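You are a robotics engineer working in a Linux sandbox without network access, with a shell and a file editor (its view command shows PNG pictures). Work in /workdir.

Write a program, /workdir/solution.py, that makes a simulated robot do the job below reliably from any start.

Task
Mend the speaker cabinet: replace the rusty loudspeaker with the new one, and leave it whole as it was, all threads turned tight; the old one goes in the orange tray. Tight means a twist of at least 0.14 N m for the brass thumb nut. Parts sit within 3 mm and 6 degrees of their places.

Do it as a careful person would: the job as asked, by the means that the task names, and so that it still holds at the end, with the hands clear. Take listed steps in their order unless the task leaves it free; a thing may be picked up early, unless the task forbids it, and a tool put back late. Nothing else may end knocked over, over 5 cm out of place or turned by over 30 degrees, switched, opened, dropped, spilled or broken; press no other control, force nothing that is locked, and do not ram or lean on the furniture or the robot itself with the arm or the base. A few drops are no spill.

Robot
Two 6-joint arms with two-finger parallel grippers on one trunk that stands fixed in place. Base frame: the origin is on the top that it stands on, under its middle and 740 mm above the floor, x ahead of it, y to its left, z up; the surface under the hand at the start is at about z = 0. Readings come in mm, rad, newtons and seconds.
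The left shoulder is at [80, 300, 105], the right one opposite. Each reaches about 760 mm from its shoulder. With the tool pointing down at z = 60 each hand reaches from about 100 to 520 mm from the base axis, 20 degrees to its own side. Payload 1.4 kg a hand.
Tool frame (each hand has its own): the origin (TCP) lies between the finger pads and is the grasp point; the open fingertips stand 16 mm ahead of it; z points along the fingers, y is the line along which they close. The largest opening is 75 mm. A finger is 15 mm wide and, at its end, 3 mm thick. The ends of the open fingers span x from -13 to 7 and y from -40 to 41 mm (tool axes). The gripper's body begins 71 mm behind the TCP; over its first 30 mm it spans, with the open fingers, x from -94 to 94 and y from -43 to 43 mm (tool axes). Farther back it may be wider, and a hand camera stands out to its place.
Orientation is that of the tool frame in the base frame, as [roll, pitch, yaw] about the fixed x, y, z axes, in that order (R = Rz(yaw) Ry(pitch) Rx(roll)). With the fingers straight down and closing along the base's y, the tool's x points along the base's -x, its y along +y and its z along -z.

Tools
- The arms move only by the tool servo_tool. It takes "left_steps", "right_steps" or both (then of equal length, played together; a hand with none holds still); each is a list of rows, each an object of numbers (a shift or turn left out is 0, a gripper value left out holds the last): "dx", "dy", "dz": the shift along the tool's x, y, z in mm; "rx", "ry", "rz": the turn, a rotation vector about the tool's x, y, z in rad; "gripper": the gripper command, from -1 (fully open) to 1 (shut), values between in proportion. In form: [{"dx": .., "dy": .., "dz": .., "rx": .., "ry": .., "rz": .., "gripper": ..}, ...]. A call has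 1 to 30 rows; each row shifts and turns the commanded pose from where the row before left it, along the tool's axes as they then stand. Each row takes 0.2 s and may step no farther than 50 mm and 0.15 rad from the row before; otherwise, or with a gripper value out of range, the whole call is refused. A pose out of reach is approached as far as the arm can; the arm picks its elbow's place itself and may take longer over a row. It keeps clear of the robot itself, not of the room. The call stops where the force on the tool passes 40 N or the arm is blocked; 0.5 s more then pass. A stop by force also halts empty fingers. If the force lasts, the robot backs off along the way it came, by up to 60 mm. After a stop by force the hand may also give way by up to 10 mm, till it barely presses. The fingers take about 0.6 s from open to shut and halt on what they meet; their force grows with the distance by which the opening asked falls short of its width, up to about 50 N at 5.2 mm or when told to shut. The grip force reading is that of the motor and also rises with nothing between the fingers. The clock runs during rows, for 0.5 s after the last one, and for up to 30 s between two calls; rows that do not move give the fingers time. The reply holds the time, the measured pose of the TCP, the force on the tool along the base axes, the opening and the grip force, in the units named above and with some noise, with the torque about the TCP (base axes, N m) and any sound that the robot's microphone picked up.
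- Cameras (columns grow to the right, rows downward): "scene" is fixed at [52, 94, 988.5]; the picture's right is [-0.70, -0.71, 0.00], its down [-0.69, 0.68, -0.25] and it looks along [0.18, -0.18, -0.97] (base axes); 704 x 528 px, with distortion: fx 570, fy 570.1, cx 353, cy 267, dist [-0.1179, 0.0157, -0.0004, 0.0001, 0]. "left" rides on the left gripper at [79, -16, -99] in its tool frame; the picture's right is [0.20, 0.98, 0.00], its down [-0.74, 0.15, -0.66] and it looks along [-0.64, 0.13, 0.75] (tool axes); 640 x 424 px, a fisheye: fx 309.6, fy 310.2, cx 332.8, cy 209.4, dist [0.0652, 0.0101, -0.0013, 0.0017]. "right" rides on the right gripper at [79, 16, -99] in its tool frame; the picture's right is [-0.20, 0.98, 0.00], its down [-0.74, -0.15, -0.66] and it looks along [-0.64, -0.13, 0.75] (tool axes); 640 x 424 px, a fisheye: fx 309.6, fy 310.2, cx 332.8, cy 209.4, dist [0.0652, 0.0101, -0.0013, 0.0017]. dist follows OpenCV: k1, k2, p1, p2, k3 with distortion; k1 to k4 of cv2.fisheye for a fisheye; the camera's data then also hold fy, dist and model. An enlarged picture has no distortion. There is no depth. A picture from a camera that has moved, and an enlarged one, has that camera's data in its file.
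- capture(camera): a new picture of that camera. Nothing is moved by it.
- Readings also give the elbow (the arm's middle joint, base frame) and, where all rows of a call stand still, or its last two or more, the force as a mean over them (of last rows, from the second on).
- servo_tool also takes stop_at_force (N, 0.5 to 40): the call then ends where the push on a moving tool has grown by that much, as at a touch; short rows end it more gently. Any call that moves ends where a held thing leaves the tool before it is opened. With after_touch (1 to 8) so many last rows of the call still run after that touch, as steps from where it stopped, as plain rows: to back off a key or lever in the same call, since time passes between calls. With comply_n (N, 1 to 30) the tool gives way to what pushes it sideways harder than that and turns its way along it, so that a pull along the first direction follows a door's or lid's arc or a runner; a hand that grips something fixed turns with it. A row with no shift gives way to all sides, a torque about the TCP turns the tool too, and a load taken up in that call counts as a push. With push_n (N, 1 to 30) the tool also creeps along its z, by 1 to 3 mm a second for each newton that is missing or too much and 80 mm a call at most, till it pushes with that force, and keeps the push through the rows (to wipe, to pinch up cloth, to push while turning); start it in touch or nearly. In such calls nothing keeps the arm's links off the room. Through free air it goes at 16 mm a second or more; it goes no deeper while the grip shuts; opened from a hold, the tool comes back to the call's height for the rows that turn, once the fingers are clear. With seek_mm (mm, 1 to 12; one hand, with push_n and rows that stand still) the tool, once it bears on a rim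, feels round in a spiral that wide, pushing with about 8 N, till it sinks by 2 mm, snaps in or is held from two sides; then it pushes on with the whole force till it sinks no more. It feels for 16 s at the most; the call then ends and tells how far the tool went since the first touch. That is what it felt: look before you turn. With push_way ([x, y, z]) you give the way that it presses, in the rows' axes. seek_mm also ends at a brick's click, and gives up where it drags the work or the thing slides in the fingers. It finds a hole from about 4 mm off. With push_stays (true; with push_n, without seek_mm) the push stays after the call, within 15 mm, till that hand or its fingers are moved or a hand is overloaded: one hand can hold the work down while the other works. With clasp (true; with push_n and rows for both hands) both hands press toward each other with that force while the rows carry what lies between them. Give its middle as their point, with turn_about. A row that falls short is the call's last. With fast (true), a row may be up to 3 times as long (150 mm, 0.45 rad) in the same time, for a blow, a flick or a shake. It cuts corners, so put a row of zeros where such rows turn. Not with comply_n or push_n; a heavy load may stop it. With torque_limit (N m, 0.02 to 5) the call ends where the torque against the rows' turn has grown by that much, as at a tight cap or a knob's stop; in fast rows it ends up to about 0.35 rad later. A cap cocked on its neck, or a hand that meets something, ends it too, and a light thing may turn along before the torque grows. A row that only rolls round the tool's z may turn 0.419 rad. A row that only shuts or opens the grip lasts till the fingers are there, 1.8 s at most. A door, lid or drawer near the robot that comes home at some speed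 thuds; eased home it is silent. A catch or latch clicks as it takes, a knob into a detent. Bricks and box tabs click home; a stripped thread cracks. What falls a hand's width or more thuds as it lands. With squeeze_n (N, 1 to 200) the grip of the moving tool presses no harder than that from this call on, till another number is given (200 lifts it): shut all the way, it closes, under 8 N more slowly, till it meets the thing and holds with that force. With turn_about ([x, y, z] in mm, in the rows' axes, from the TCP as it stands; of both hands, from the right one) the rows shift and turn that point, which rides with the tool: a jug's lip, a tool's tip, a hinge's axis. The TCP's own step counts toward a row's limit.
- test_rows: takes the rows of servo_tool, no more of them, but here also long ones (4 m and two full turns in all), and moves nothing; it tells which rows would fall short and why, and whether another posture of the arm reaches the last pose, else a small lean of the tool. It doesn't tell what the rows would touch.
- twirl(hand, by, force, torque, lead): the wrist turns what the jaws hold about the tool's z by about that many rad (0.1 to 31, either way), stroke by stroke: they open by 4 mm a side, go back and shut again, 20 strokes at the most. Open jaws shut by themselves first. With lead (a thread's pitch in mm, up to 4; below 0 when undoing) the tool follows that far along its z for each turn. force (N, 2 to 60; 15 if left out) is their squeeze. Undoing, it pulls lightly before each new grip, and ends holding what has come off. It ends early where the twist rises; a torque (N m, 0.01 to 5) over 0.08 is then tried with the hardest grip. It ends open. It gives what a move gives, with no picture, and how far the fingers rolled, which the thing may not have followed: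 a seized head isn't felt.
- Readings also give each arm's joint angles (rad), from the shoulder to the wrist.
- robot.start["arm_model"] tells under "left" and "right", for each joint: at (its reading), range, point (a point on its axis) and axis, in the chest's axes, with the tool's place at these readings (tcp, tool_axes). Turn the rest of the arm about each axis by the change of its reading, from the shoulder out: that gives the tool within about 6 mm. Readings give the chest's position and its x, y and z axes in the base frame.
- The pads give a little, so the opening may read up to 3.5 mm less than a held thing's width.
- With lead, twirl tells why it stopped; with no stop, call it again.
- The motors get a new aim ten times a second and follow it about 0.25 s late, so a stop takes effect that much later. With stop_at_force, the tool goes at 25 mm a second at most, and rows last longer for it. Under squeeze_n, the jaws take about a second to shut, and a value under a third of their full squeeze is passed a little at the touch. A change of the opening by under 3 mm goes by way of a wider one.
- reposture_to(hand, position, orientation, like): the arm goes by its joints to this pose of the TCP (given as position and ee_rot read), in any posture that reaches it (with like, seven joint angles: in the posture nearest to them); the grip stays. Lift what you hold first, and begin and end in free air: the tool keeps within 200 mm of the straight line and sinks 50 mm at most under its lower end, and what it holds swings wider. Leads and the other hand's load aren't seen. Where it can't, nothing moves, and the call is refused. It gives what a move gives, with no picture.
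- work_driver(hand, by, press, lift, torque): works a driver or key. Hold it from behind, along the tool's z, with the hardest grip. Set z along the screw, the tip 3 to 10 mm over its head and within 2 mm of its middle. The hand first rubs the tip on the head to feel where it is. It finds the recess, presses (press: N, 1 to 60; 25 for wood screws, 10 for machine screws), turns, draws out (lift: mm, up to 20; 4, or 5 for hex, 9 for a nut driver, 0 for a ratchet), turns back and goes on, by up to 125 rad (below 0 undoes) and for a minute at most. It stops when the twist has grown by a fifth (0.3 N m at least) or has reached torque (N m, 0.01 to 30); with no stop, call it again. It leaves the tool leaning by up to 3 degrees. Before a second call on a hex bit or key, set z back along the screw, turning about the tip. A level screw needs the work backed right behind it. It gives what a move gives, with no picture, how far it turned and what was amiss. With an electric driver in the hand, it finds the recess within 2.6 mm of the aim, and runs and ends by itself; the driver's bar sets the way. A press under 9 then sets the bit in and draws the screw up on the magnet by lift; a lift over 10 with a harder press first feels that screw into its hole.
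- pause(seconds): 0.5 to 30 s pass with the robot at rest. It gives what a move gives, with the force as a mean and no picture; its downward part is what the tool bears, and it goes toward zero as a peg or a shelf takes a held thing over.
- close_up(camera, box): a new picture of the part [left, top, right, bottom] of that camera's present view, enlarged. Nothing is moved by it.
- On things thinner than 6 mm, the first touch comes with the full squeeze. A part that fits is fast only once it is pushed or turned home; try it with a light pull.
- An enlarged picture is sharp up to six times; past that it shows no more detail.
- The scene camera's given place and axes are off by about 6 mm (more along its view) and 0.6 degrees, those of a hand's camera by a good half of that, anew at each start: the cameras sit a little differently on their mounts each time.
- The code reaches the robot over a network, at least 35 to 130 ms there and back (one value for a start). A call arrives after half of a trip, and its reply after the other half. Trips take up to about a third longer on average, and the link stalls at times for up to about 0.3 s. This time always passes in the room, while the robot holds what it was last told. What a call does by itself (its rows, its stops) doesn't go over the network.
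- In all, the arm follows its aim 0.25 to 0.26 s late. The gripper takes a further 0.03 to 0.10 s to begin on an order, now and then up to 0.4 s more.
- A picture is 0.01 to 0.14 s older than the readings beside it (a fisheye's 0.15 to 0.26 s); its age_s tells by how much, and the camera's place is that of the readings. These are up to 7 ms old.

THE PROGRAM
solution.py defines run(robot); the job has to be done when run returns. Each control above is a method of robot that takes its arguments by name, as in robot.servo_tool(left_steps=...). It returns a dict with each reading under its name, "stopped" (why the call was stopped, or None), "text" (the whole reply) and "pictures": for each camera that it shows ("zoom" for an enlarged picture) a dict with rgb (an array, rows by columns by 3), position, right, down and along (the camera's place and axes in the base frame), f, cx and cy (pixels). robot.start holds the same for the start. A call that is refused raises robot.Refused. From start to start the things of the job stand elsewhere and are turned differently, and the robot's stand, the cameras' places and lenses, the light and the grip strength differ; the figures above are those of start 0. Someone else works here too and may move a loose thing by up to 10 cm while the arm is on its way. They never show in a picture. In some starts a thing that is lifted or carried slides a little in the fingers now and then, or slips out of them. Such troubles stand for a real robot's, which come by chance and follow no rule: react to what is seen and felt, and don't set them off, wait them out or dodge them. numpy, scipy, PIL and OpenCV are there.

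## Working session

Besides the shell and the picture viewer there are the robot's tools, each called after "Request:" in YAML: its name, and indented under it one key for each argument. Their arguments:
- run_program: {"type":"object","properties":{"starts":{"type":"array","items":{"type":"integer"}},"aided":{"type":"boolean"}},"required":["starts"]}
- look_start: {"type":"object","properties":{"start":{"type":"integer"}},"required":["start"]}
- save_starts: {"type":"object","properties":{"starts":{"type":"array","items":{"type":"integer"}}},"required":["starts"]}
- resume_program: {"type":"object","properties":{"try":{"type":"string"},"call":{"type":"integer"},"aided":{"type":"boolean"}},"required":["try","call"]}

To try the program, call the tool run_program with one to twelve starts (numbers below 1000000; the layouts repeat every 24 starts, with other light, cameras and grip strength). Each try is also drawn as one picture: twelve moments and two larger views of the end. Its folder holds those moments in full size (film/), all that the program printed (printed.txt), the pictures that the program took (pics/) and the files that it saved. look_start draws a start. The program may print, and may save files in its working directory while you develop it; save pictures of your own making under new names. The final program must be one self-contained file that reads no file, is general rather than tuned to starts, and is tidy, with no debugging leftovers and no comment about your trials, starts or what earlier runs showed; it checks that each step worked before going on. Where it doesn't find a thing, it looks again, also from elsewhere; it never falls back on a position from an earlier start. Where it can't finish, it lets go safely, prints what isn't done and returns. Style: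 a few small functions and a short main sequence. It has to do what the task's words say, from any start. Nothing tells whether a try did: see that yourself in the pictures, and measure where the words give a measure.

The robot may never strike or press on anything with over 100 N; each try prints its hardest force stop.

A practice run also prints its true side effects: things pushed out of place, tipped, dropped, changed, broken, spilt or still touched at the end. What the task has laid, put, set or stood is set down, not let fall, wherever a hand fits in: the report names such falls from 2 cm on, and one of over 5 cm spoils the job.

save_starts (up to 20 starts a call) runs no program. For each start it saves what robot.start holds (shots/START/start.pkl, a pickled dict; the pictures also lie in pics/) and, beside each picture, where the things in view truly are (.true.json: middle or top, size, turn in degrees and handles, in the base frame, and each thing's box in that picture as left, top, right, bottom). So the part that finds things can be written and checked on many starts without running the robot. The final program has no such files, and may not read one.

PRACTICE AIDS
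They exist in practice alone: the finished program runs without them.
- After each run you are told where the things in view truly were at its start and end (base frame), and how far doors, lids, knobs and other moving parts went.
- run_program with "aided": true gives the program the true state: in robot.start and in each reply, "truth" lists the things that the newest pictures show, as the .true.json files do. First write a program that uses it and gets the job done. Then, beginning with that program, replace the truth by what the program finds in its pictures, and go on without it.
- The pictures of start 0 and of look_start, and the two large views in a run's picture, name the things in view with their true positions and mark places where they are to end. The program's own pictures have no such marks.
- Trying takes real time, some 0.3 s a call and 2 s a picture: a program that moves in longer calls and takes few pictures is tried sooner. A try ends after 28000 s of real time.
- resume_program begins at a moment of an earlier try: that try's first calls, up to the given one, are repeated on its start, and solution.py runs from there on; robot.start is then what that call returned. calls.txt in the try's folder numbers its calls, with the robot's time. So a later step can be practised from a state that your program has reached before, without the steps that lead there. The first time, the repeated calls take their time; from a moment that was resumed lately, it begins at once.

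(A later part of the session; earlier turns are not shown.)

Request:
run_program:
  starts: [164,165,166,167,168,169,170,171,172,173,174,175]

```text
start 164: the program ran to its end; ended at 1056 s after 905 calls; force stops 0; side effects: none; picture: runs/041_start164/film.png
truly, at the start (base frame, mm): speaker cabinet middle [331.0, -190.0, 36.0], turned -89.0 degrees; new loudspeaker middle [178.0, -434.0, 19.0], turned -74.0 degrees; clamp bar middle [331.0, -190.0, 53.0], turned -89.0 degrees; brass thumb nut middle [330.0, -130.0, 64.0], turned -89.0 degrees; brass thumb nut middle [332.0, -250.0, 64.0], turned -89.0 degrees; rusty loudspeaker middle [331.0, -190.0, 30.0], turned -89.0 degrees; orange tray top [285.0, -3.0, 4.0], turned -90.0 degrees; purple coil middle [412.0, 200.0, 36.0], turned -80.0 degrees; fuse plug middle [348.0, 200.0, 23.0], turned -90.0 degrees; green coil middle [476.0, 200.0, 36.0], turned -65.0 degrees; loudspeaker leaflet middle [573.0, -288.0, 133.0], turned -85.0 degrees; valve radio chassis middle [300.0, 420.0, 44.0], turned -90.0 degrees; dial bulb middle [284.0, 200.0, 27.0], turned -90.0 degrees; coil block middle [350.0, 165.0, 10.0], turned -90.0 degrees; black fluted knob middle [412.0, 130.0, 30.0], turned -90.0 degrees; voltage plug middle [348.0, 130.0, 23.0], turned -90.0 degrees
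truly, at the end (base frame, mm): speaker cabinet middle [333.0, -190.0, 36.0], turned -89.0 degrees; new loudspeaker middle [333.0, -189.0, 30.0], turned -88.0 degrees; clamp bar middle [333.0, -190.0, 53.0], turned -89.0 degrees; brass thumb nut middle [332.0, -130.0, 64.0], turned 71.0 degrees; brass thumb nut middle [333.0, -250.0, 64.0], turned 115.0 degrees; rusty loudspeaker middle [284.0, -2.0, 23.0], turned -90.0 degrees; orange tray top [285.0, -3.0, 4.0], turned -90.0 degrees; purple coil middle [412.0, 200.0, 36.0], turned -80.0 degrees; fuse plug middle [348.0, 200.0, 23.0], turned -90.0 degrees; green coil middle [476.0, 200.0, 36.0], turned -65.0 degrees; valve radio chassis middle [300.0, 420.0, 44.0], turned -90.0 degrees; dial bulb middle [284.0, 200.0, 27.0], turned -90.0 degrees; coil block middle [350.0, 165.0, 10.0], turned -90.0 degrees; black fluted knob middle [412.0, 130.0, 30.0], turned -90.0 degrees; voltage plug middle [348.0, 130.0, 23.0], turned -90.0 degrees; yellow coil middle [476.0, 130.0, 36.0], turned -110.0 degrees
Starting over: the clamp bar has moved

start 165: the program ran to its end; ended at 1055 s after 929 calls; force stops 0; side effects: none; picture: runs/041_start165/film.png
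truly, at the start (base frame, mm): speaker cabinet middle [303.0, -98.0, 36.0], turned -86.0 degrees; new loudspeaker middle [373.0, -330.0, 19.0], turned -129.0 degrees; clamp bar middle [303.0, -98.0, 53.0], turned -86.0 degrees; brass thumb nut middle [299.0, -38.0, 64.0], turned -86.0 degrees; brass thumb nut middle [307.0, -158.0, 64.0], turned -86.0 degrees; rusty loudspeaker middle [303.0, -98.0, 30.0], turned -86.0 degrees; orange tray top [285.0, 97.0, 4.0], turned -90.0 degrees; purple coil middle [412.0, 300.0, 36.0], turned -80.0 degrees; fuse plug middle [348.0, 300.0, 23.0], turned -90.0 degrees; green coil middle [476.0, 300.0, 36.0], turned -65.0 degrees; black fluted knob middle [412.0, 230.0, 30.0], turned -90.0 degrees; voltage plug middle [348.0, 230.0, 23.0], turned -90.0 degrees; yellow coil middle [476.0, 230.0, 36.0], turned -110.0 degrees; coil block middle [350.0, 265.0, 10.0], turned -90.0 degrees; dial bulb middle [284.0, 300.0, 27.0], turned -90.0 degrees; dial bulb middle [284.0, 230.0, 27.0], turned -90.0 degrees
truly, at the end (base frame, mm): speaker cabinet middle [304.0, -99.0, 36.0], turned -86.0 degrees; new loudspeaker middle [303.0, -98.0, 30.0], turned -30.0 degrees; clamp bar middle [303.0, -99.0, 53.0], turned -86.0 degrees; brass thumb nut middle [300.0, -39.0, 64.0], turned 124.0 degrees; brass thumb nut middle [307.0, -158.0, 64.0], turned 83.0 degrees; rusty loudspeaker middle [285.0, 96.0, 23.0], turned -139.0 degrees; orange tray top [285.0, 97.0, 4.0], turned -90.0 degrees; purple coil middle [412.0, 300.0, 36.0], turned -80.0 degrees; fuse plug middle [348.0, 300.0, 23.0], turned -90.0 degrees; green coil middle [476.0, 300.0, 36.0], turned -65.0 degrees; black fluted knob middle [412.0, 230.0, 30.0], turned -90.0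 degrees; voltage plug middle [348.0, 230.0, 23.0], turned -90.0 degrees; coil block middle [350.0, 265.0, 10.0], turned -90.0 degrees; yellow coil middle [476.0, 230.0, 36.0], turned -110.0 degrees; dial bulb middle [284.0, 300.0, 27.0], turned -90.0 degrees; dial bulb middle [284.0, 230.0, 27.0], turned -90.0 degrees
Starting over: the rusty loudspeaker slipped out of the fingers

start 166: the program ran to its end; ended at 1027 s after 897 calls; force stops 0; side effects: none; picture: runs/041_start166/film.png
truly, at the start (base frame, mm): speaker cabinet middle [265.0, -356.0, 36.0], turned -103.0 degrees; new loudspeaker middle [176.0, -551.0, 19.0], turned -16.0 degrees; clamp bar middle [265.0, -356.0, 53.0], turned -103.0 degrees; brass thumb nut middle [278.0, -297.0, 64.0], turned -103.0 degrees; brass thumb nut middle [251.0, -414.0, 64.0], turned -103.0 degrees; rusty loudspeaker middle [265.0, -356.0, 30.0], turned -103.0 degrees; orange tray top [285.0, -103.0, 4.0], turned -90.0 degrees; valve radio chassis middle [300.0, 320.0, 44.0], turned -90.0 degrees; loudspeaker leaflet middle [532.0, -248.0, 133.0], turned -97.0 degrees; purple coil middle [412.0, 100.0, 36.0], turned -80.0 degrees; fuse plug middle [348.0, 100.0, 23.0], turned -90.0 degrees; green coil middle [476.0, 100.0, 36.0], turned -65.0 degrees; valve chassis leaflet middle [634.0, 320.0, 133.0], turned -90.0 degrees; dial bulb middle [284.0, 100.0, 27.0], turned -90.0 degrees; orange tray middle [285.0, -103.0, 13.0], turned -90.0 degrees; coil block middle [350.0, 65.0, 10.0], turned -90.0 degrees
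truly, at the end (base frame, mm): speaker cabinet middle [266.0, -356.0, 36.0], turned -103.0 degrees; new loudspeaker middle [265.0, -356.0, 30.0], turned -38.0 degrees; clamp bar middle [266.0, -356.0, 53.0], turned -103.0 degrees; brass thumb nut middle [280.0, -297.0, 64.0], turned 158.0 degrees; brass thumb nut middle [253.0, -414.0, 64.0], turned 66.0 degrees; rusty loudspeaker middle [285.0, -103.0, 23.0], turned 45.0 degrees; orange tray top [285.0, -103.0, 4.0], turned -90.0 degrees; valve radio chassis middle [300.0, 320.0, 44.0], turned -90.0 degrees; orange tray middle [285.0, -103.0, 13.0], turned -90.0 degrees; purple coil middle [412.0, 100.0, 36.0], turned -80.0 degrees; fuse plug middle [348.0, 100.0, 23.0], turned -90.0 degrees; green coil middle [476.0, 100.0, 36.0], turned -65.0 degrees; valve chassis leaflet middle [634.0, 320.0, 133.0], turned -90.0 degrees; dial bulb middle [284.0, 100.0, 27.0], turned -90.0 degrees; coil block middle [350.0, 65.0, 10.0], turned -90.0 degrees; loudspeaker leaflet middle [532.0, -248.0, 133.0], turned -97.0 degrees

start 167: the program ran to its end; ended at 1059 s after 929 calls; force stops 0; side effects: none; picture: runs/041_start167/film.png
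truly, at the start (base frame, mm): speaker cabinet middle [314.0, -97.0, 36.0], turned -84.0 degrees; new loudspeaker middle [269.0, -332.0, 19.0], turned -131.0 degrees; clamp bar middle [314.0, -97.0, 53.0], turned -84.0 degrees; brass thumb nut middle [308.0, -38.0, 64.0], turned -84.0 degrees; brass thumb nut middle [320.0, -157.0, 64.0], turned -84.0 degrees; rusty loudspeaker middle [314.0, -97.0, 30.0], turned -84.0 degrees; orange tray top [285.0, 97.0, 4.0], turned -90.0 degrees; purple coil middle [412.0, 300.0, 36.0], turned -80.0 degrees; fuse plug middle [348.0, 300.0, 23.0], turned -90.0 degrees; green coil middle [476.0, 300.0, 36.0], turned -65.0 degrees; black fluted knob middle [412.0, 230.0, 30.0], turned -90.0 degrees; voltage plug middle [348.0, 230.0, 23.0], turned -90.0 degrees; yellow coil middle [476.0, 230.0, 36.0], turned -110.0 degrees; coil block middle [350.0, 265.0, 10.0], turned -90.0 degrees; dial bulb middle [284.0, 300.0, 27.0], turned -90.0 degrees; dial bulb middle [284.0, 230.0, 27.0], turned -90.0 degrees
truly, at the end (base frame, mm): speaker cabinet middle [315.0, -97.0, 36.0], turned -85.0 degrees; new loudspeaker middle [315.0, -98.0, 30.0], turned -25.0 degrees; clamp bar middle [315.0, -98.0, 53.0], turned -85.0 degrees; brass thumb nut middle [310.0, -37.0, 64.0], turned 130.0 degrees; brass thumb nut middle [321.0, -157.0, 64.0], turned 79.0 degrees; rusty loudspeaker middle [285.0, 95.0, 23.0], turned -92.0 degrees; orange tray top [285.0, 97.0, 4.0], turned -90.0 degrees; purple coil middle [412.0, 300.0, 36.0], turned -80.0 degrees; fuse plug middle [348.0, 300.0, 23.0], turned -90.0 degrees; green coil middle [476.0, 300.0, 36.0], turned -65.0 degrees; black fluted knob middle [412.0, 230.0, 30.0], turned -90.0 degrees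; voltage plug middle [348.0, 230.0, 23.0], turned -90.0 degrees; yellow coil middle [476.0, 230.0, 36.0], turned -110.0 degrees; coil block middle [350.0, 265.0, 10.0], turned -90.0 degrees; dial bulb middle [284.0, 300.0, 27.0], turned -90.0 degrees; dial bulb middle [284.0, 230.0, 27.0], turned -90.0 degrees

start 168: the program ran to its end; ended at 1063 s after 911 calls; force stops 0; side effects: none; picture: runs/041_start168/film.png
truly, at the start (base frame, mm): speaker cabinet middle [289.0, -101.0, 36.0], turned -78.0 degrees; new loudspeaker middle [229.0, -344.0, 19.0], turned 179.0 degrees; clamp bar middle [289.0, -101.0, 53.0], turned -78.0 degrees; brass thumb nut middle [277.0, -42.0, 64.0], turned -78.0 degrees; brass thumb nut middle [301.0, -160.0, 64.0], turned -78.0 degrees; rusty loudspeaker middle [289.0, -101.0, 30.0], turned -78.0 degrees; orange tray top [285.0, 97.0, 4.0], turned -90.0 degrees; purple coil middle [412.0, 300.0, 36.0], turned -80.0 degrees; fuse plug middle [348.0, 300.0, 23.0], turned -90.0 degrees; green coil middle [476.0, 300.0, 36.0], turned -65.0 degrees; black fluted knob middle [412.0, 230.0, 30.0], turned -90.0 degrees; voltage plug middle [348.0, 230.0, 23.0], turned -90.0 degrees; coil block middle [350.0, 265.0, 10.0], turned -90.0 degrees; yellow coil middle [476.0, 230.0, 36.0], turned -110.0 degrees; dial bulb middle [284.0, 300.0, 27.0], turned -90.0 degrees; dial bulb middle [284.0, 230.0, 27.0], turned -90.0 degrees
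truly, at the end (base frame, mm): speaker cabinet middle [290.0, -101.0, 36.0], turned -78.0 degrees; new loudspeaker middle [289.0, -100.0, 30.0], turned -78.0 degrees; clamp bar middle [289.0, -102.0, 53.0], turned -78.0 degrees; brass thumb nut middle [277.0, -42.0, 64.0], turned 48.0 degrees; brass thumb nut middle [302.0, -160.0, 64.0], turned 87.0 degrees; rusty loudspeaker middle [286.0, 97.0, 23.0], turned -135.0 degrees; orange tray top [285.0, 97.0, 4.0], turned -90.0 degrees; purple coil middle [412.0, 300.0, 36.0], turned -80.0 degrees; fuse plug middle [348.0, 300.0, 23.0], turned -90.0 degrees; green coil middle [476.0, 300.0, 36.0], turned -65.0 degrees; black fluted knob middle [412.0, 230.0, 30.0], turned -90.0 degrees; voltage plug middle [348.0, 230.0, 23.0], turned -90.0 degrees; coil block middle [350.0, 265.0, 10.0], turned -90.0 degrees; yellow coil middle [476.0, 230.0, 36.0], turned -110.0 degrees; dial bulb middle [284.0, 300.0, 27.0], turned -90.0 degrees; dial bulb middle [284.0, 230.0, 27.0], turned -90.0 degrees

start 169: the program ran to its end; ended at 1036 s after 938 calls; force stops 0; side effects: none; picture: runs/041_start169/film.png
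truly, at the start (base frame, mm): speaker cabinet middle [323.0, -352.0, 36.0], turned -87.0 degrees; new loudspeaker middle [402.0, -574.0, 19.0], turned 57.0 degrees; clamp bar middle [323.0, -352.0, 53.0], turned -87.0 degrees; brass thumb nut middle [320.0, -292.0, 64.0], turned -87.0 degrees; brass thumb nut middle [326.0, -412.0, 64.0], turned -87.0 degrees; rusty loudspeaker middle [323.0, -352.0, 30.0], turned -87.0 degrees; orange tray top [285.0, -153.0, 4.0], turned -90.0 degrees; valve radio chassis middle [300.0, 270.0, 44.0], turned -90.0 degrees; valve chassis leaflet middle [634.0, 270.0, 133.0], turned -90.0 degrees; purple coil middle [412.0, 50.0, 36.0], turned -80.0 degrees; fuse plug middle [348.0, 50.0, 23.0], turned -90.0 degrees; green coil middle [476.0, 50.0, 36.0], turned -65.0 degrees; dial bulb middle [284.0, 50.0, 27.0], turned -90.0 degrees; coil block middle [350.0, 15.0, 10.0], turned -90.0 degrees; brown fluted knob middle [220.0, 50.0, 30.0], turned -90.0 degrees; black fluted knob middle [412.0, -20.0, 30.0], turned -90.0 degrees
truly, at the end (base frame, mm): speaker cabinet middle [324.0, -352.0, 36.0], turned -88.0 degrees; new loudspeaker middle [323.0, -352.0, 30.0], turned 152.0 degrees; clamp bar middle [323.0, -351.0, 53.0], turned -88.0 degrees; brass thumb nut middle [321.0, -292.0, 64.0], turned 73.0 degrees; brass thumb nut middle [326.0, -412.0, 64.0], turned 75.0 degrees; rusty loudspeaker middle [285.0, -153.0, 23.0], turned 45.0 degrees; orange tray top [285.0, -153.0, 4.0], turned -90.0 degrees; valve radio chassis middle [300.0, 270.0, 44.0], turned -90.0 degrees; orange tray middle [285.0, -153.0, 13.0], turned -90.0 degrees; valve chassis leaflet middle [634.0, 270.0, 133.0], turned -90.0 degrees; purple coil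 middle [412.0, 50.0, 36.0], turned -80.0 degrees; brown fluted knob middle [220.0, -20.0, 30.0], turned -90.0 degrees; dial bulb middle [284.0, -20.0, 27.0], turned -90.0 degrees; fuse plug middle [348.0, 50.0, 23.0], turned -90.0 degrees; green coil middle [476.0, 50.0, 36.0], turned -65.0 degrees; voltage plug middle [348.0, -20.0, 23.0], turned -90.0 degrees

start 170: the program ran to its end; ended at 1119 s after 935 calls; force stops 0; side effects: none; picture: runs/041_start170/film.png
truly, at the start (base frame, mm): speaker cabinet middle [234.0, -351.0, 36.0], turned -97.0 degrees; new loudspeaker middle [207.0, -583.0, 19.0], turned -92.0 degrees; clamp bar middle [234.0, -351.0, 53.0], turned -97.0 degrees; brass thumb nut middle [241.0, -292.0, 64.0], turned -97.0 degrees; brass thumb nut middle [227.0, -411.0, 64.0], turned -97.0 degrees; rusty loudspeaker middle [234.0, -351.0, 30.0], turned -97.0 degrees; orange tray top [235.0, -153.0, 4.0], turned -90.0 degrees; loudspeaker leaflet middle [535.0, -303.0, 133.0], turned -89.0 degrees; valve radio chassis middle [250.0, 270.0, 44.0], turned -90.0 degrees; valve chassis leaflet middle [584.0, 270.0, 133.0], turned -90.0 degrees; orange tray middle [235.0, -153.0, 13.0], turned -90.0 degrees; green coil middle [426.0, 50.0, 36.0], turned -65.0 degrees; purple coil middle [362.0, 50.0, 36.0], turned -80.0 degrees; fuse plug middle [298.0, 50.0, 23.0], turned -90.0 degrees; yellow coil middle [426.0, -20.0, 36.0], turned -110.0 degrees; black fluted knob middle [362.0, -20.0, 30.0], turned -90.0 degrees
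truly, at the end (base frame, mm): speaker cabinet middle [235.0, -347.0, 36.0], turned -96.0 degrees; new loudspeaker middle [235.0, -347.0, 30.0], turned -98.0 degrees; clamp bar middle [234.0, -347.0, 53.0], turned -96.0 degrees; brass thumb nut middle [241.0, -287.0, 64.0], turned 60.0 degrees; brass thumb nut middle [228.0, -407.0, 64.0], turned 70.0 degrees; rusty loudspeaker middle [235.0, -152.0, 23.0], turned 45.0 degrees; orange tray top [235.0, -153.0, 4.0], turned -90.0 degrees; orange tray middle [235.0, -153.0, 13.0], turned -90.0 degrees; valve radio chassis middle [250.0, 270.0, 44.0], turned -90.0 degrees; valve chassis leaflet middle [584.0, 270.0, 133.0], turned -90.0 degrees; dial bulb middle [234.0, -20.0, 27.0], turned -90.0 degrees; green coil middle [426.0, 50.0, 36.0], turned -65.0 degrees; voltage plug middle [298.0, -20.0, 23.0], turned -90.0 degrees; purple coil middle [362.0, 50.0, 36.0], turned -80.0 degrees; brown fluted knob middle [170.0, -20.0, 30.0], turned -90.0 degrees; black fluted knob middle [362.0, -20.0, 30.0], turned -90.0 degrees
Starting over: the thumb nut slipped out of the fingers

start 171: the program ran to its end; ended at 1058 s after 873 calls; force stops 0; side effects: none; picture: runs/041_start171/film.png
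truly, at the start (base frame, mm): speaker cabinet middle [246.0, -111.0, 36.0], turned -86.0 degrees; new loudspeaker middle [250.0, -330.0, 19.0], turned 177.0 degrees; clamp bar middle [246.0, -111.0, 53.0], turned -86.0 degrees; brass thumb nut middle [242.0, -51.0, 64.0], turned -86.0 degrees; brass thumb nut middle [250.0, -171.0, 64.0], turned -86.0 degrees; rusty loudspeaker middle [246.0, -111.0, 30.0], turned -86.0 degrees; orange tray top [285.0, 97.0, 4.0], turned -90.0 degrees; purple coil middle [412.0, 300.0, 36.0], turned -80.0 degrees; fuse plug middle [348.0, 300.0, 23.0], turned -90.0 degrees; green coil middle [476.0, 300.0, 36.0], turned -65.0 degrees; black fluted knob middle [412.0, 230.0, 30.0], turned -90.0 degrees; voltage plug middle [348.0, 230.0, 23.0], turned -90.0 degrees; yellow coil middle [476.0, 230.0, 36.0], turned -110.0 degrees; coil block middle [350.0, 265.0, 10.0], turned -90.0 degrees; dial bulb middle [284.0, 300.0, 27.0], turned -90.0 degrees; dial bulb middle [284.0, 230.0, 27.0], turned -90.0 degrees
truly, at the end (base frame, mm): speaker cabinet middle [245.0, -111.0, 36.0], turned -87.0 degrees; new loudspeaker middle [244.0, -110.0, 30.0], turned -87.0 degrees; clamp bar middle [245.0, -112.0, 53.0], turned -87.0 degrees; brass thumb nut middle [242.0, -51.0, 64.0], turned 84.0 degrees; brass thumb nut middle [249.0, -171.0, 64.0], turned 32.0 degrees; rusty loudspeaker middle [286.0, 94.0, 23.0], turned -90.0 degrees; orange tray top [285.0, 97.0, 4.0], turned -90.0 degrees; purple coil middle [412.0, 300.0, 36.0], turned -80.0 degrees; fuse plug middle [348.0, 300.0, 23.0], turned -90.0 degrees; green coil middle [476.0, 300.0, 36.0], turned -65.0 degrees; black fluted knob middle [412.0, 230.0, 30.0], turned -90.0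 degrees; voltage plug middle [348.0, 230.0, 23.0], turned -90.0 degrees; yellow coil middle [476.0, 230.0, 36.0], turned -110.0 degrees; coil block middle [350.0, 265.0, 10.0], turned -90.0 degrees; dial bulb middle [284.0, 300.0, 27.0], turned -90.0 degrees; dial bulb middle [284.0, 230.0, 27.0], turned -90.0 degrees

start 172: the program ran to its end; ended at 1156 s after 971 calls; force stops 0; side effects: none; picture: runs/041_start172/film.png
truly, at the start (base frame, mm): speaker cabinet middle [410.0, -122.0, 36.0], turned -91.0 degrees; new loudspeaker middle [166.0, -204.0, 19.0], turned 3.0 degrees; clamp bar middle [410.0, -122.0, 53.0], turned -91.0 degrees; brass thumb nut middle [411.0, -62.0, 64.0], turned -91.0 degrees; brass thumb nut middle [409.0, -182.0, 64.0], turned -91.0 degrees; rusty loudspeaker middle [410.0, -122.0, 30.0], turned -91.0 degrees; orange tray top [285.0, 97.0, 4.0], turned -90.0 degrees; purple coil middle [412.0, 300.0, 36.0], turned -80.0 degrees; fuse plug middle [348.0, 300.0, 23.0], turned -90.0 degrees; green coil middle [476.0, 300.0, 36.0], turned -65.0 degrees; black fluted knob middle [412.0, 230.0, 30.0], turned -90.0 degrees; voltage plug middle [348.0, 230.0, 23.0], turned -90.0 degrees; yellow coil middle [476.0, 230.0, 36.0], turned -110.0 degrees; coil block middle [350.0, 265.0, 10.0], turned -90.0 degrees; dial bulb middle [284.0, 300.0, 27.0], turned -90.0 degrees; dial bulb middle [284.0, 230.0, 27.0], turned -90.0 degrees
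truly, at the end (base frame, mm): speaker cabinet middle [411.0, -121.0, 36.0], turned -91.0 degrees; new loudspeaker middle [410.0, -121.0, 30.0], turned 90.0 degrees; clamp bar middle [410.0, -122.0, 53.0], turned -91.0 degrees; brass thumb nut middle [411.0, -61.0, 64.0], turned 68.0 degrees; brass thumb nut middle [410.0, -181.0, 64.0], turned 63.0 degrees; rusty loudspeaker middle [284.0, 97.0, 23.0], turned -138.0 degrees; orange tray top [285.0, 97.0, 4.0], turned -90.0 degrees; purple coil middle [412.0, 300.0, 36.0], turned -80.0 degrees; fuse plug middle [348.0, 300.0, 23.0], turned -90.0 degrees; green coil middle [476.0, 300.0, 36.0], turned -65.0 degrees; black fluted knob middle [412.0, 230.0, 30.0], turned -90.0 degrees; voltage plug middle [348.0, 230.0, 23.0], turned -90.0 degrees; yellow coil middle [476.0, 230.0, 36.0], turned -110.0 degrees; coil block middle [350.0, 265.0, 10.0], turned -90.0 degrees; dial bulb middle [284.0, 300.0, 27.0], turned -90.0 degrees; dial bulb middle [284.0, 230.0, 27.0], turned -90.0 degrees
Starting over: the thumb nut slipped out of the fingers

start 173: the program ran to its end; ended at 1018 s after 864 calls; force stops 0; side effects: none; picture: runs/041_start173/film.png
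truly, at the start (base frame, mm): speaker cabinet middle [364.0, -401.0, 36.0], turned -77.0 degrees; new loudspeaker middle [145.0, -564.0, 19.0], turned 173.0 degrees; clamp bar middle [364.0, -401.0, 53.0], turned -77.0 degrees; brass thumb nut middle [350.0, -342.0, 64.0], turned -77.0 degrees; brass thumb nut middle [378.0, -459.0, 64.0], turned -77.0 degrees; rusty loudspeaker middle [364.0, -401.0, 30.0], turned -77.0 degrees; orange tray top [235.0, -153.0, 4.0], turned -90.0 degrees; valve radio chassis middle [250.0, 270.0, 44.0], turned -90.0 degrees; valve chassis leaflet middle [584.0, 270.0, 133.0], turned -90.0 degrees; loudspeaker leaflet middle [584.0, -340.0, 133.0], turned -90.0 degrees; orange tray middle [235.0, -153.0, 13.0], turned -90.0 degrees; green coil middle [426.0, 50.0, 36.0], turned -65.0 degrees; purple coil middle [362.0, 50.0, 36.0], turned -80.0 degrees; fuse plug middle [298.0, 50.0, 23.0], turned -90.0 degrees; yellow coil middle [426.0, -20.0, 36.0], turned -110.0 degrees; black fluted knob middle [362.0, -20.0, 30.0], turned -90.0 degrees
truly, at the end (base frame, mm): speaker cabinet middle [370.0, -397.0, 36.0], turned -80.0 degrees; new loudspeaker middle [369.0, -396.0, 30.0], turned 100.0 degrees; clamp bar middle [370.0, -396.0, 53.0], turned -80.0 degrees; brass thumb nut middle [359.0, -338.0, 64.0], turned 92.0 degrees; brass thumb nut middle [381.0, -456.0, 64.0], turned 38.0 degrees; rusty loudspeaker middle [235.0, -154.0, 23.0], turned 47.0 degrees; orange tray top [235.0, -153.0, 4.0], turned -90.0 degrees; orange tray middle [235.0, -153.0, 13.0], turned -90.0 degrees; valve radio chassis middle [250.0, 270.0, 44.0], turned -90.0 degrees; valve chassis leaflet middle [584.0, 270.0, 133.0], turned -90.0 degrees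; green coil middle [426.0, 50.0, 36.0], turned -65.0 degrees; dial bulb middle [234.0, -20.0, 27.0], turned -90.0 degrees; purple coil middle [362.0, 50.0, 36.0], turned -80.0 degrees; voltage plug middle [298.0, -20.0, 23.0], turned -90.0 degrees; brown fluted knob middle [170.0, -20.0, 30.0], turned -90.0 degrees; black fluted knob middle [362.0, -20.0, 30.0], turned -90.0 degrees

start 174: the program ran to its end; ended at 1062 s after 914 calls; force stops 0; side effects: none; picture: runs/041_start174/film.png
truly, at the start (base frame, mm): speaker cabinet middle [234.0, -111.0, 36.0], turned -81.0 degrees; new loudspeaker middle [340.0, -340.0, 19.0], turned -174.0 degrees; clamp bar middle [234.0, -111.0, 53.0], turned -81.0 degrees; brass thumb nut middle [225.0, -52.0, 64.0], turned -81.0 degrees; brass thumb nut middle [243.0, -171.0, 64.0], turned -81.0 degrees; rusty loudspeaker middle [234.0, -111.0, 30.0], turned -81.0 degrees; orange tray top [285.0, 97.0, 4.0], turned -90.0 degrees; purple coil middle [412.0, 300.0, 36.0], turned -80.0 degrees; fuse plug middle [348.0, 300.0, 23.0], turned -90.0 degrees; green coil middle [476.0, 300.0, 36.0], turned -65.0 degrees; black fluted knob middle [412.0, 230.0, 30.0], turned -90.0 degrees; voltage plug middle [348.0, 230.0, 23.0], turned -90.0 degrees; yellow coil middle [476.0, 230.0, 36.0], turned -110.0 degrees; coil block middle [350.0, 265.0, 10.0], turned -90.0 degrees; dial bulb middle [284.0, 300.0, 27.0], turned -90.0 degrees; dial bulb middle [284.0, 230.0, 27.0], turned -90.0 degrees
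truly, at the end (base frame, mm): speaker cabinet middle [233.0, -112.0, 36.0], turned -82.0 degrees; new loudspeaker middle [233.0, -112.0, 30.0], turned -140.0 degrees; clamp bar middle [233.0, -113.0, 53.0], turned -82.0 degrees; brass thumb nut middle [225.0, -52.0, 64.0], turned 86.0 degrees; brass thumb nut middle [242.0, -171.0, 64.0], turned 89.0 degrees; rusty loudspeaker middle [284.0, 98.0, 23.0], turned -126.0 degrees; orange tray top [285.0, 97.0, 4.0], turned -90.0 degrees; purple coil middle [412.0, 300.0, 36.0], turned -80.0 degrees; fuse plug middle [348.0, 300.0, 23.0], turned -90.0 degrees; green coil middle [476.0, 300.0, 36.0], turned -65.0 degrees; black fluted knob middle [412.0, 230.0, 30.0], turned -90.0 degrees; voltage plug middle [348.0, 230.0, 23.0], turned -90.0 degrees; yellow coil middle [476.0, 230.0, 36.0], turned -110.0 degrees; coil block middle [350.0, 265.0, 10.0], turned -90.0 degrees; dial bulb middle [284.0, 300.0, 27.0], turned -90.0 degrees; dial bulb middle [284.0, 230.0, 27.0], turned -90.0 degrees
Starting over: the rusty loudspeaker slipped out of the fingers

start 175: the program ran to its end; ended at 1095 s after 960 calls; force stops 0; side effects: none; picture: runs/041_start175/film.png
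truly, at the start (base frame, mm): speaker cabinet middle [253.0, -363.0, 36.0], turned -77.0 degrees; new loudspeaker middle [193.0, -569.0, 19.0], turned -61.0 degrees; clamp bar middle [253.0, -363.0, 53.0], turned -77.0 degrees; brass thumb nut middle [239.0, -304.0, 64.0], turned -77.0 degrees; brass thumb nut middle [266.0, -421.0, 64.0], turned -77.0 degrees; rusty loudspeaker middle [253.0, -363.0, 30.0], turned -77.0 degrees; orange tray top [235.0, -153.0, 4.0], turned -90.0 degrees; loudspeaker leaflet middle [539.0, -408.0, 133.0], turned -97.0 degrees; valve radio chassis middle [250.0, 270.0, 44.0], turned -90.0 degrees; valve chassis leaflet middle [584.0, 270.0, 133.0], turned -90.0 degrees; orange tray middle [235.0, -153.0, 13.0], turned -90.0 degrees; green coil middle [426.0, 50.0, 36.0], turned -65.0 degrees; purple coil middle [362.0, 50.0, 36.0], turned -80.0 degrees; fuse plug middle [298.0, 50.0, 23.0], turned -90.0 degrees; yellow coil middle [426.0, -20.0, 36.0], turned -110.0 degrees; black fluted knob middle [362.0, -20.0, 30.0], turned -90.0 degrees
truly, at the end (base frame, mm): speaker cabinet middle [255.0, -359.0, 36.0], turned -79.0 degrees; new loudspeaker middle [255.0, -359.0, 30.0], turned -138.0 degrees; clamp bar middle [255.0, -358.0, 53.0], turned -79.0 degrees; brass thumb nut middle [244.0, -300.0, 64.0], turned 89.0 degrees; brass thumb nut middle [267.0, -418.0, 64.0], turned 33.0 degrees; rusty loudspeaker middle [236.0, -153.0, 23.0], turned 45.0 degrees; orange tray top [235.0, -153.0, 4.0], turned -90.0 degrees; orange tray middle [235.0, -153.0, 13.0], turned -90.0 degrees; valve radio chassis middle [250.0, 270.0, 44.0], turned -90.0 degrees; valve chassis leaflet middle [584.0, 270.0, 133.0], turned -90.0 degrees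; dial bulb middle [234.0, -20.0, 27.0], turned -90.0 degrees; voltage plug middle [298.0, -20.0, 23.0], turned -90.0 degrees; green coil middle [426.0, 50.0, 36.0], turned -65.0 degrees; purple coil middle [362.0, 50.0, 36.0], turned -80.0 degrees; brown fluted knob middle [170.0, -20.0, 30.0], turned -90.0 degrees; black fluted knob middle [362.0, -20.0, 30.0], turned -90.0 degrees
```

```bash
cd /workdir; for d in runs/041_*; do echo "== $d"; cat $d/printed.txt; done; ls runs/041_start170; ls runs/041_start170/film
```

```text
== runs/041_start164
Starting over: the clamp bar has moved
== runs/041_start165
Starting over: the rusty loudspeaker slipped out of the fingers
== runs/041_start166
== runs/041_start167
== runs/041_start168
== runs/041_start169
== runs/041_start170
Starting over: the thumb nut slipped out of the fingers
== runs/041_start171
== runs/041_start172
Starting over: the thumb nut slipped out of the fingers
== runs/041_start173
== runs/041_start174
Starting over: the rusty loudspeaker slipped out of the fingers
== runs/041_start175
calls.txt
film
film.png
pics
printed.txt
solution.py
00_0s.png
01_36s.png
02_86s.png
03_123s.png
04_194s.png
05_268s.png
06_414s.png
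07_567s.png
08_698s.png
09_818s.png
10_1007s.png
11_1119s.png
```

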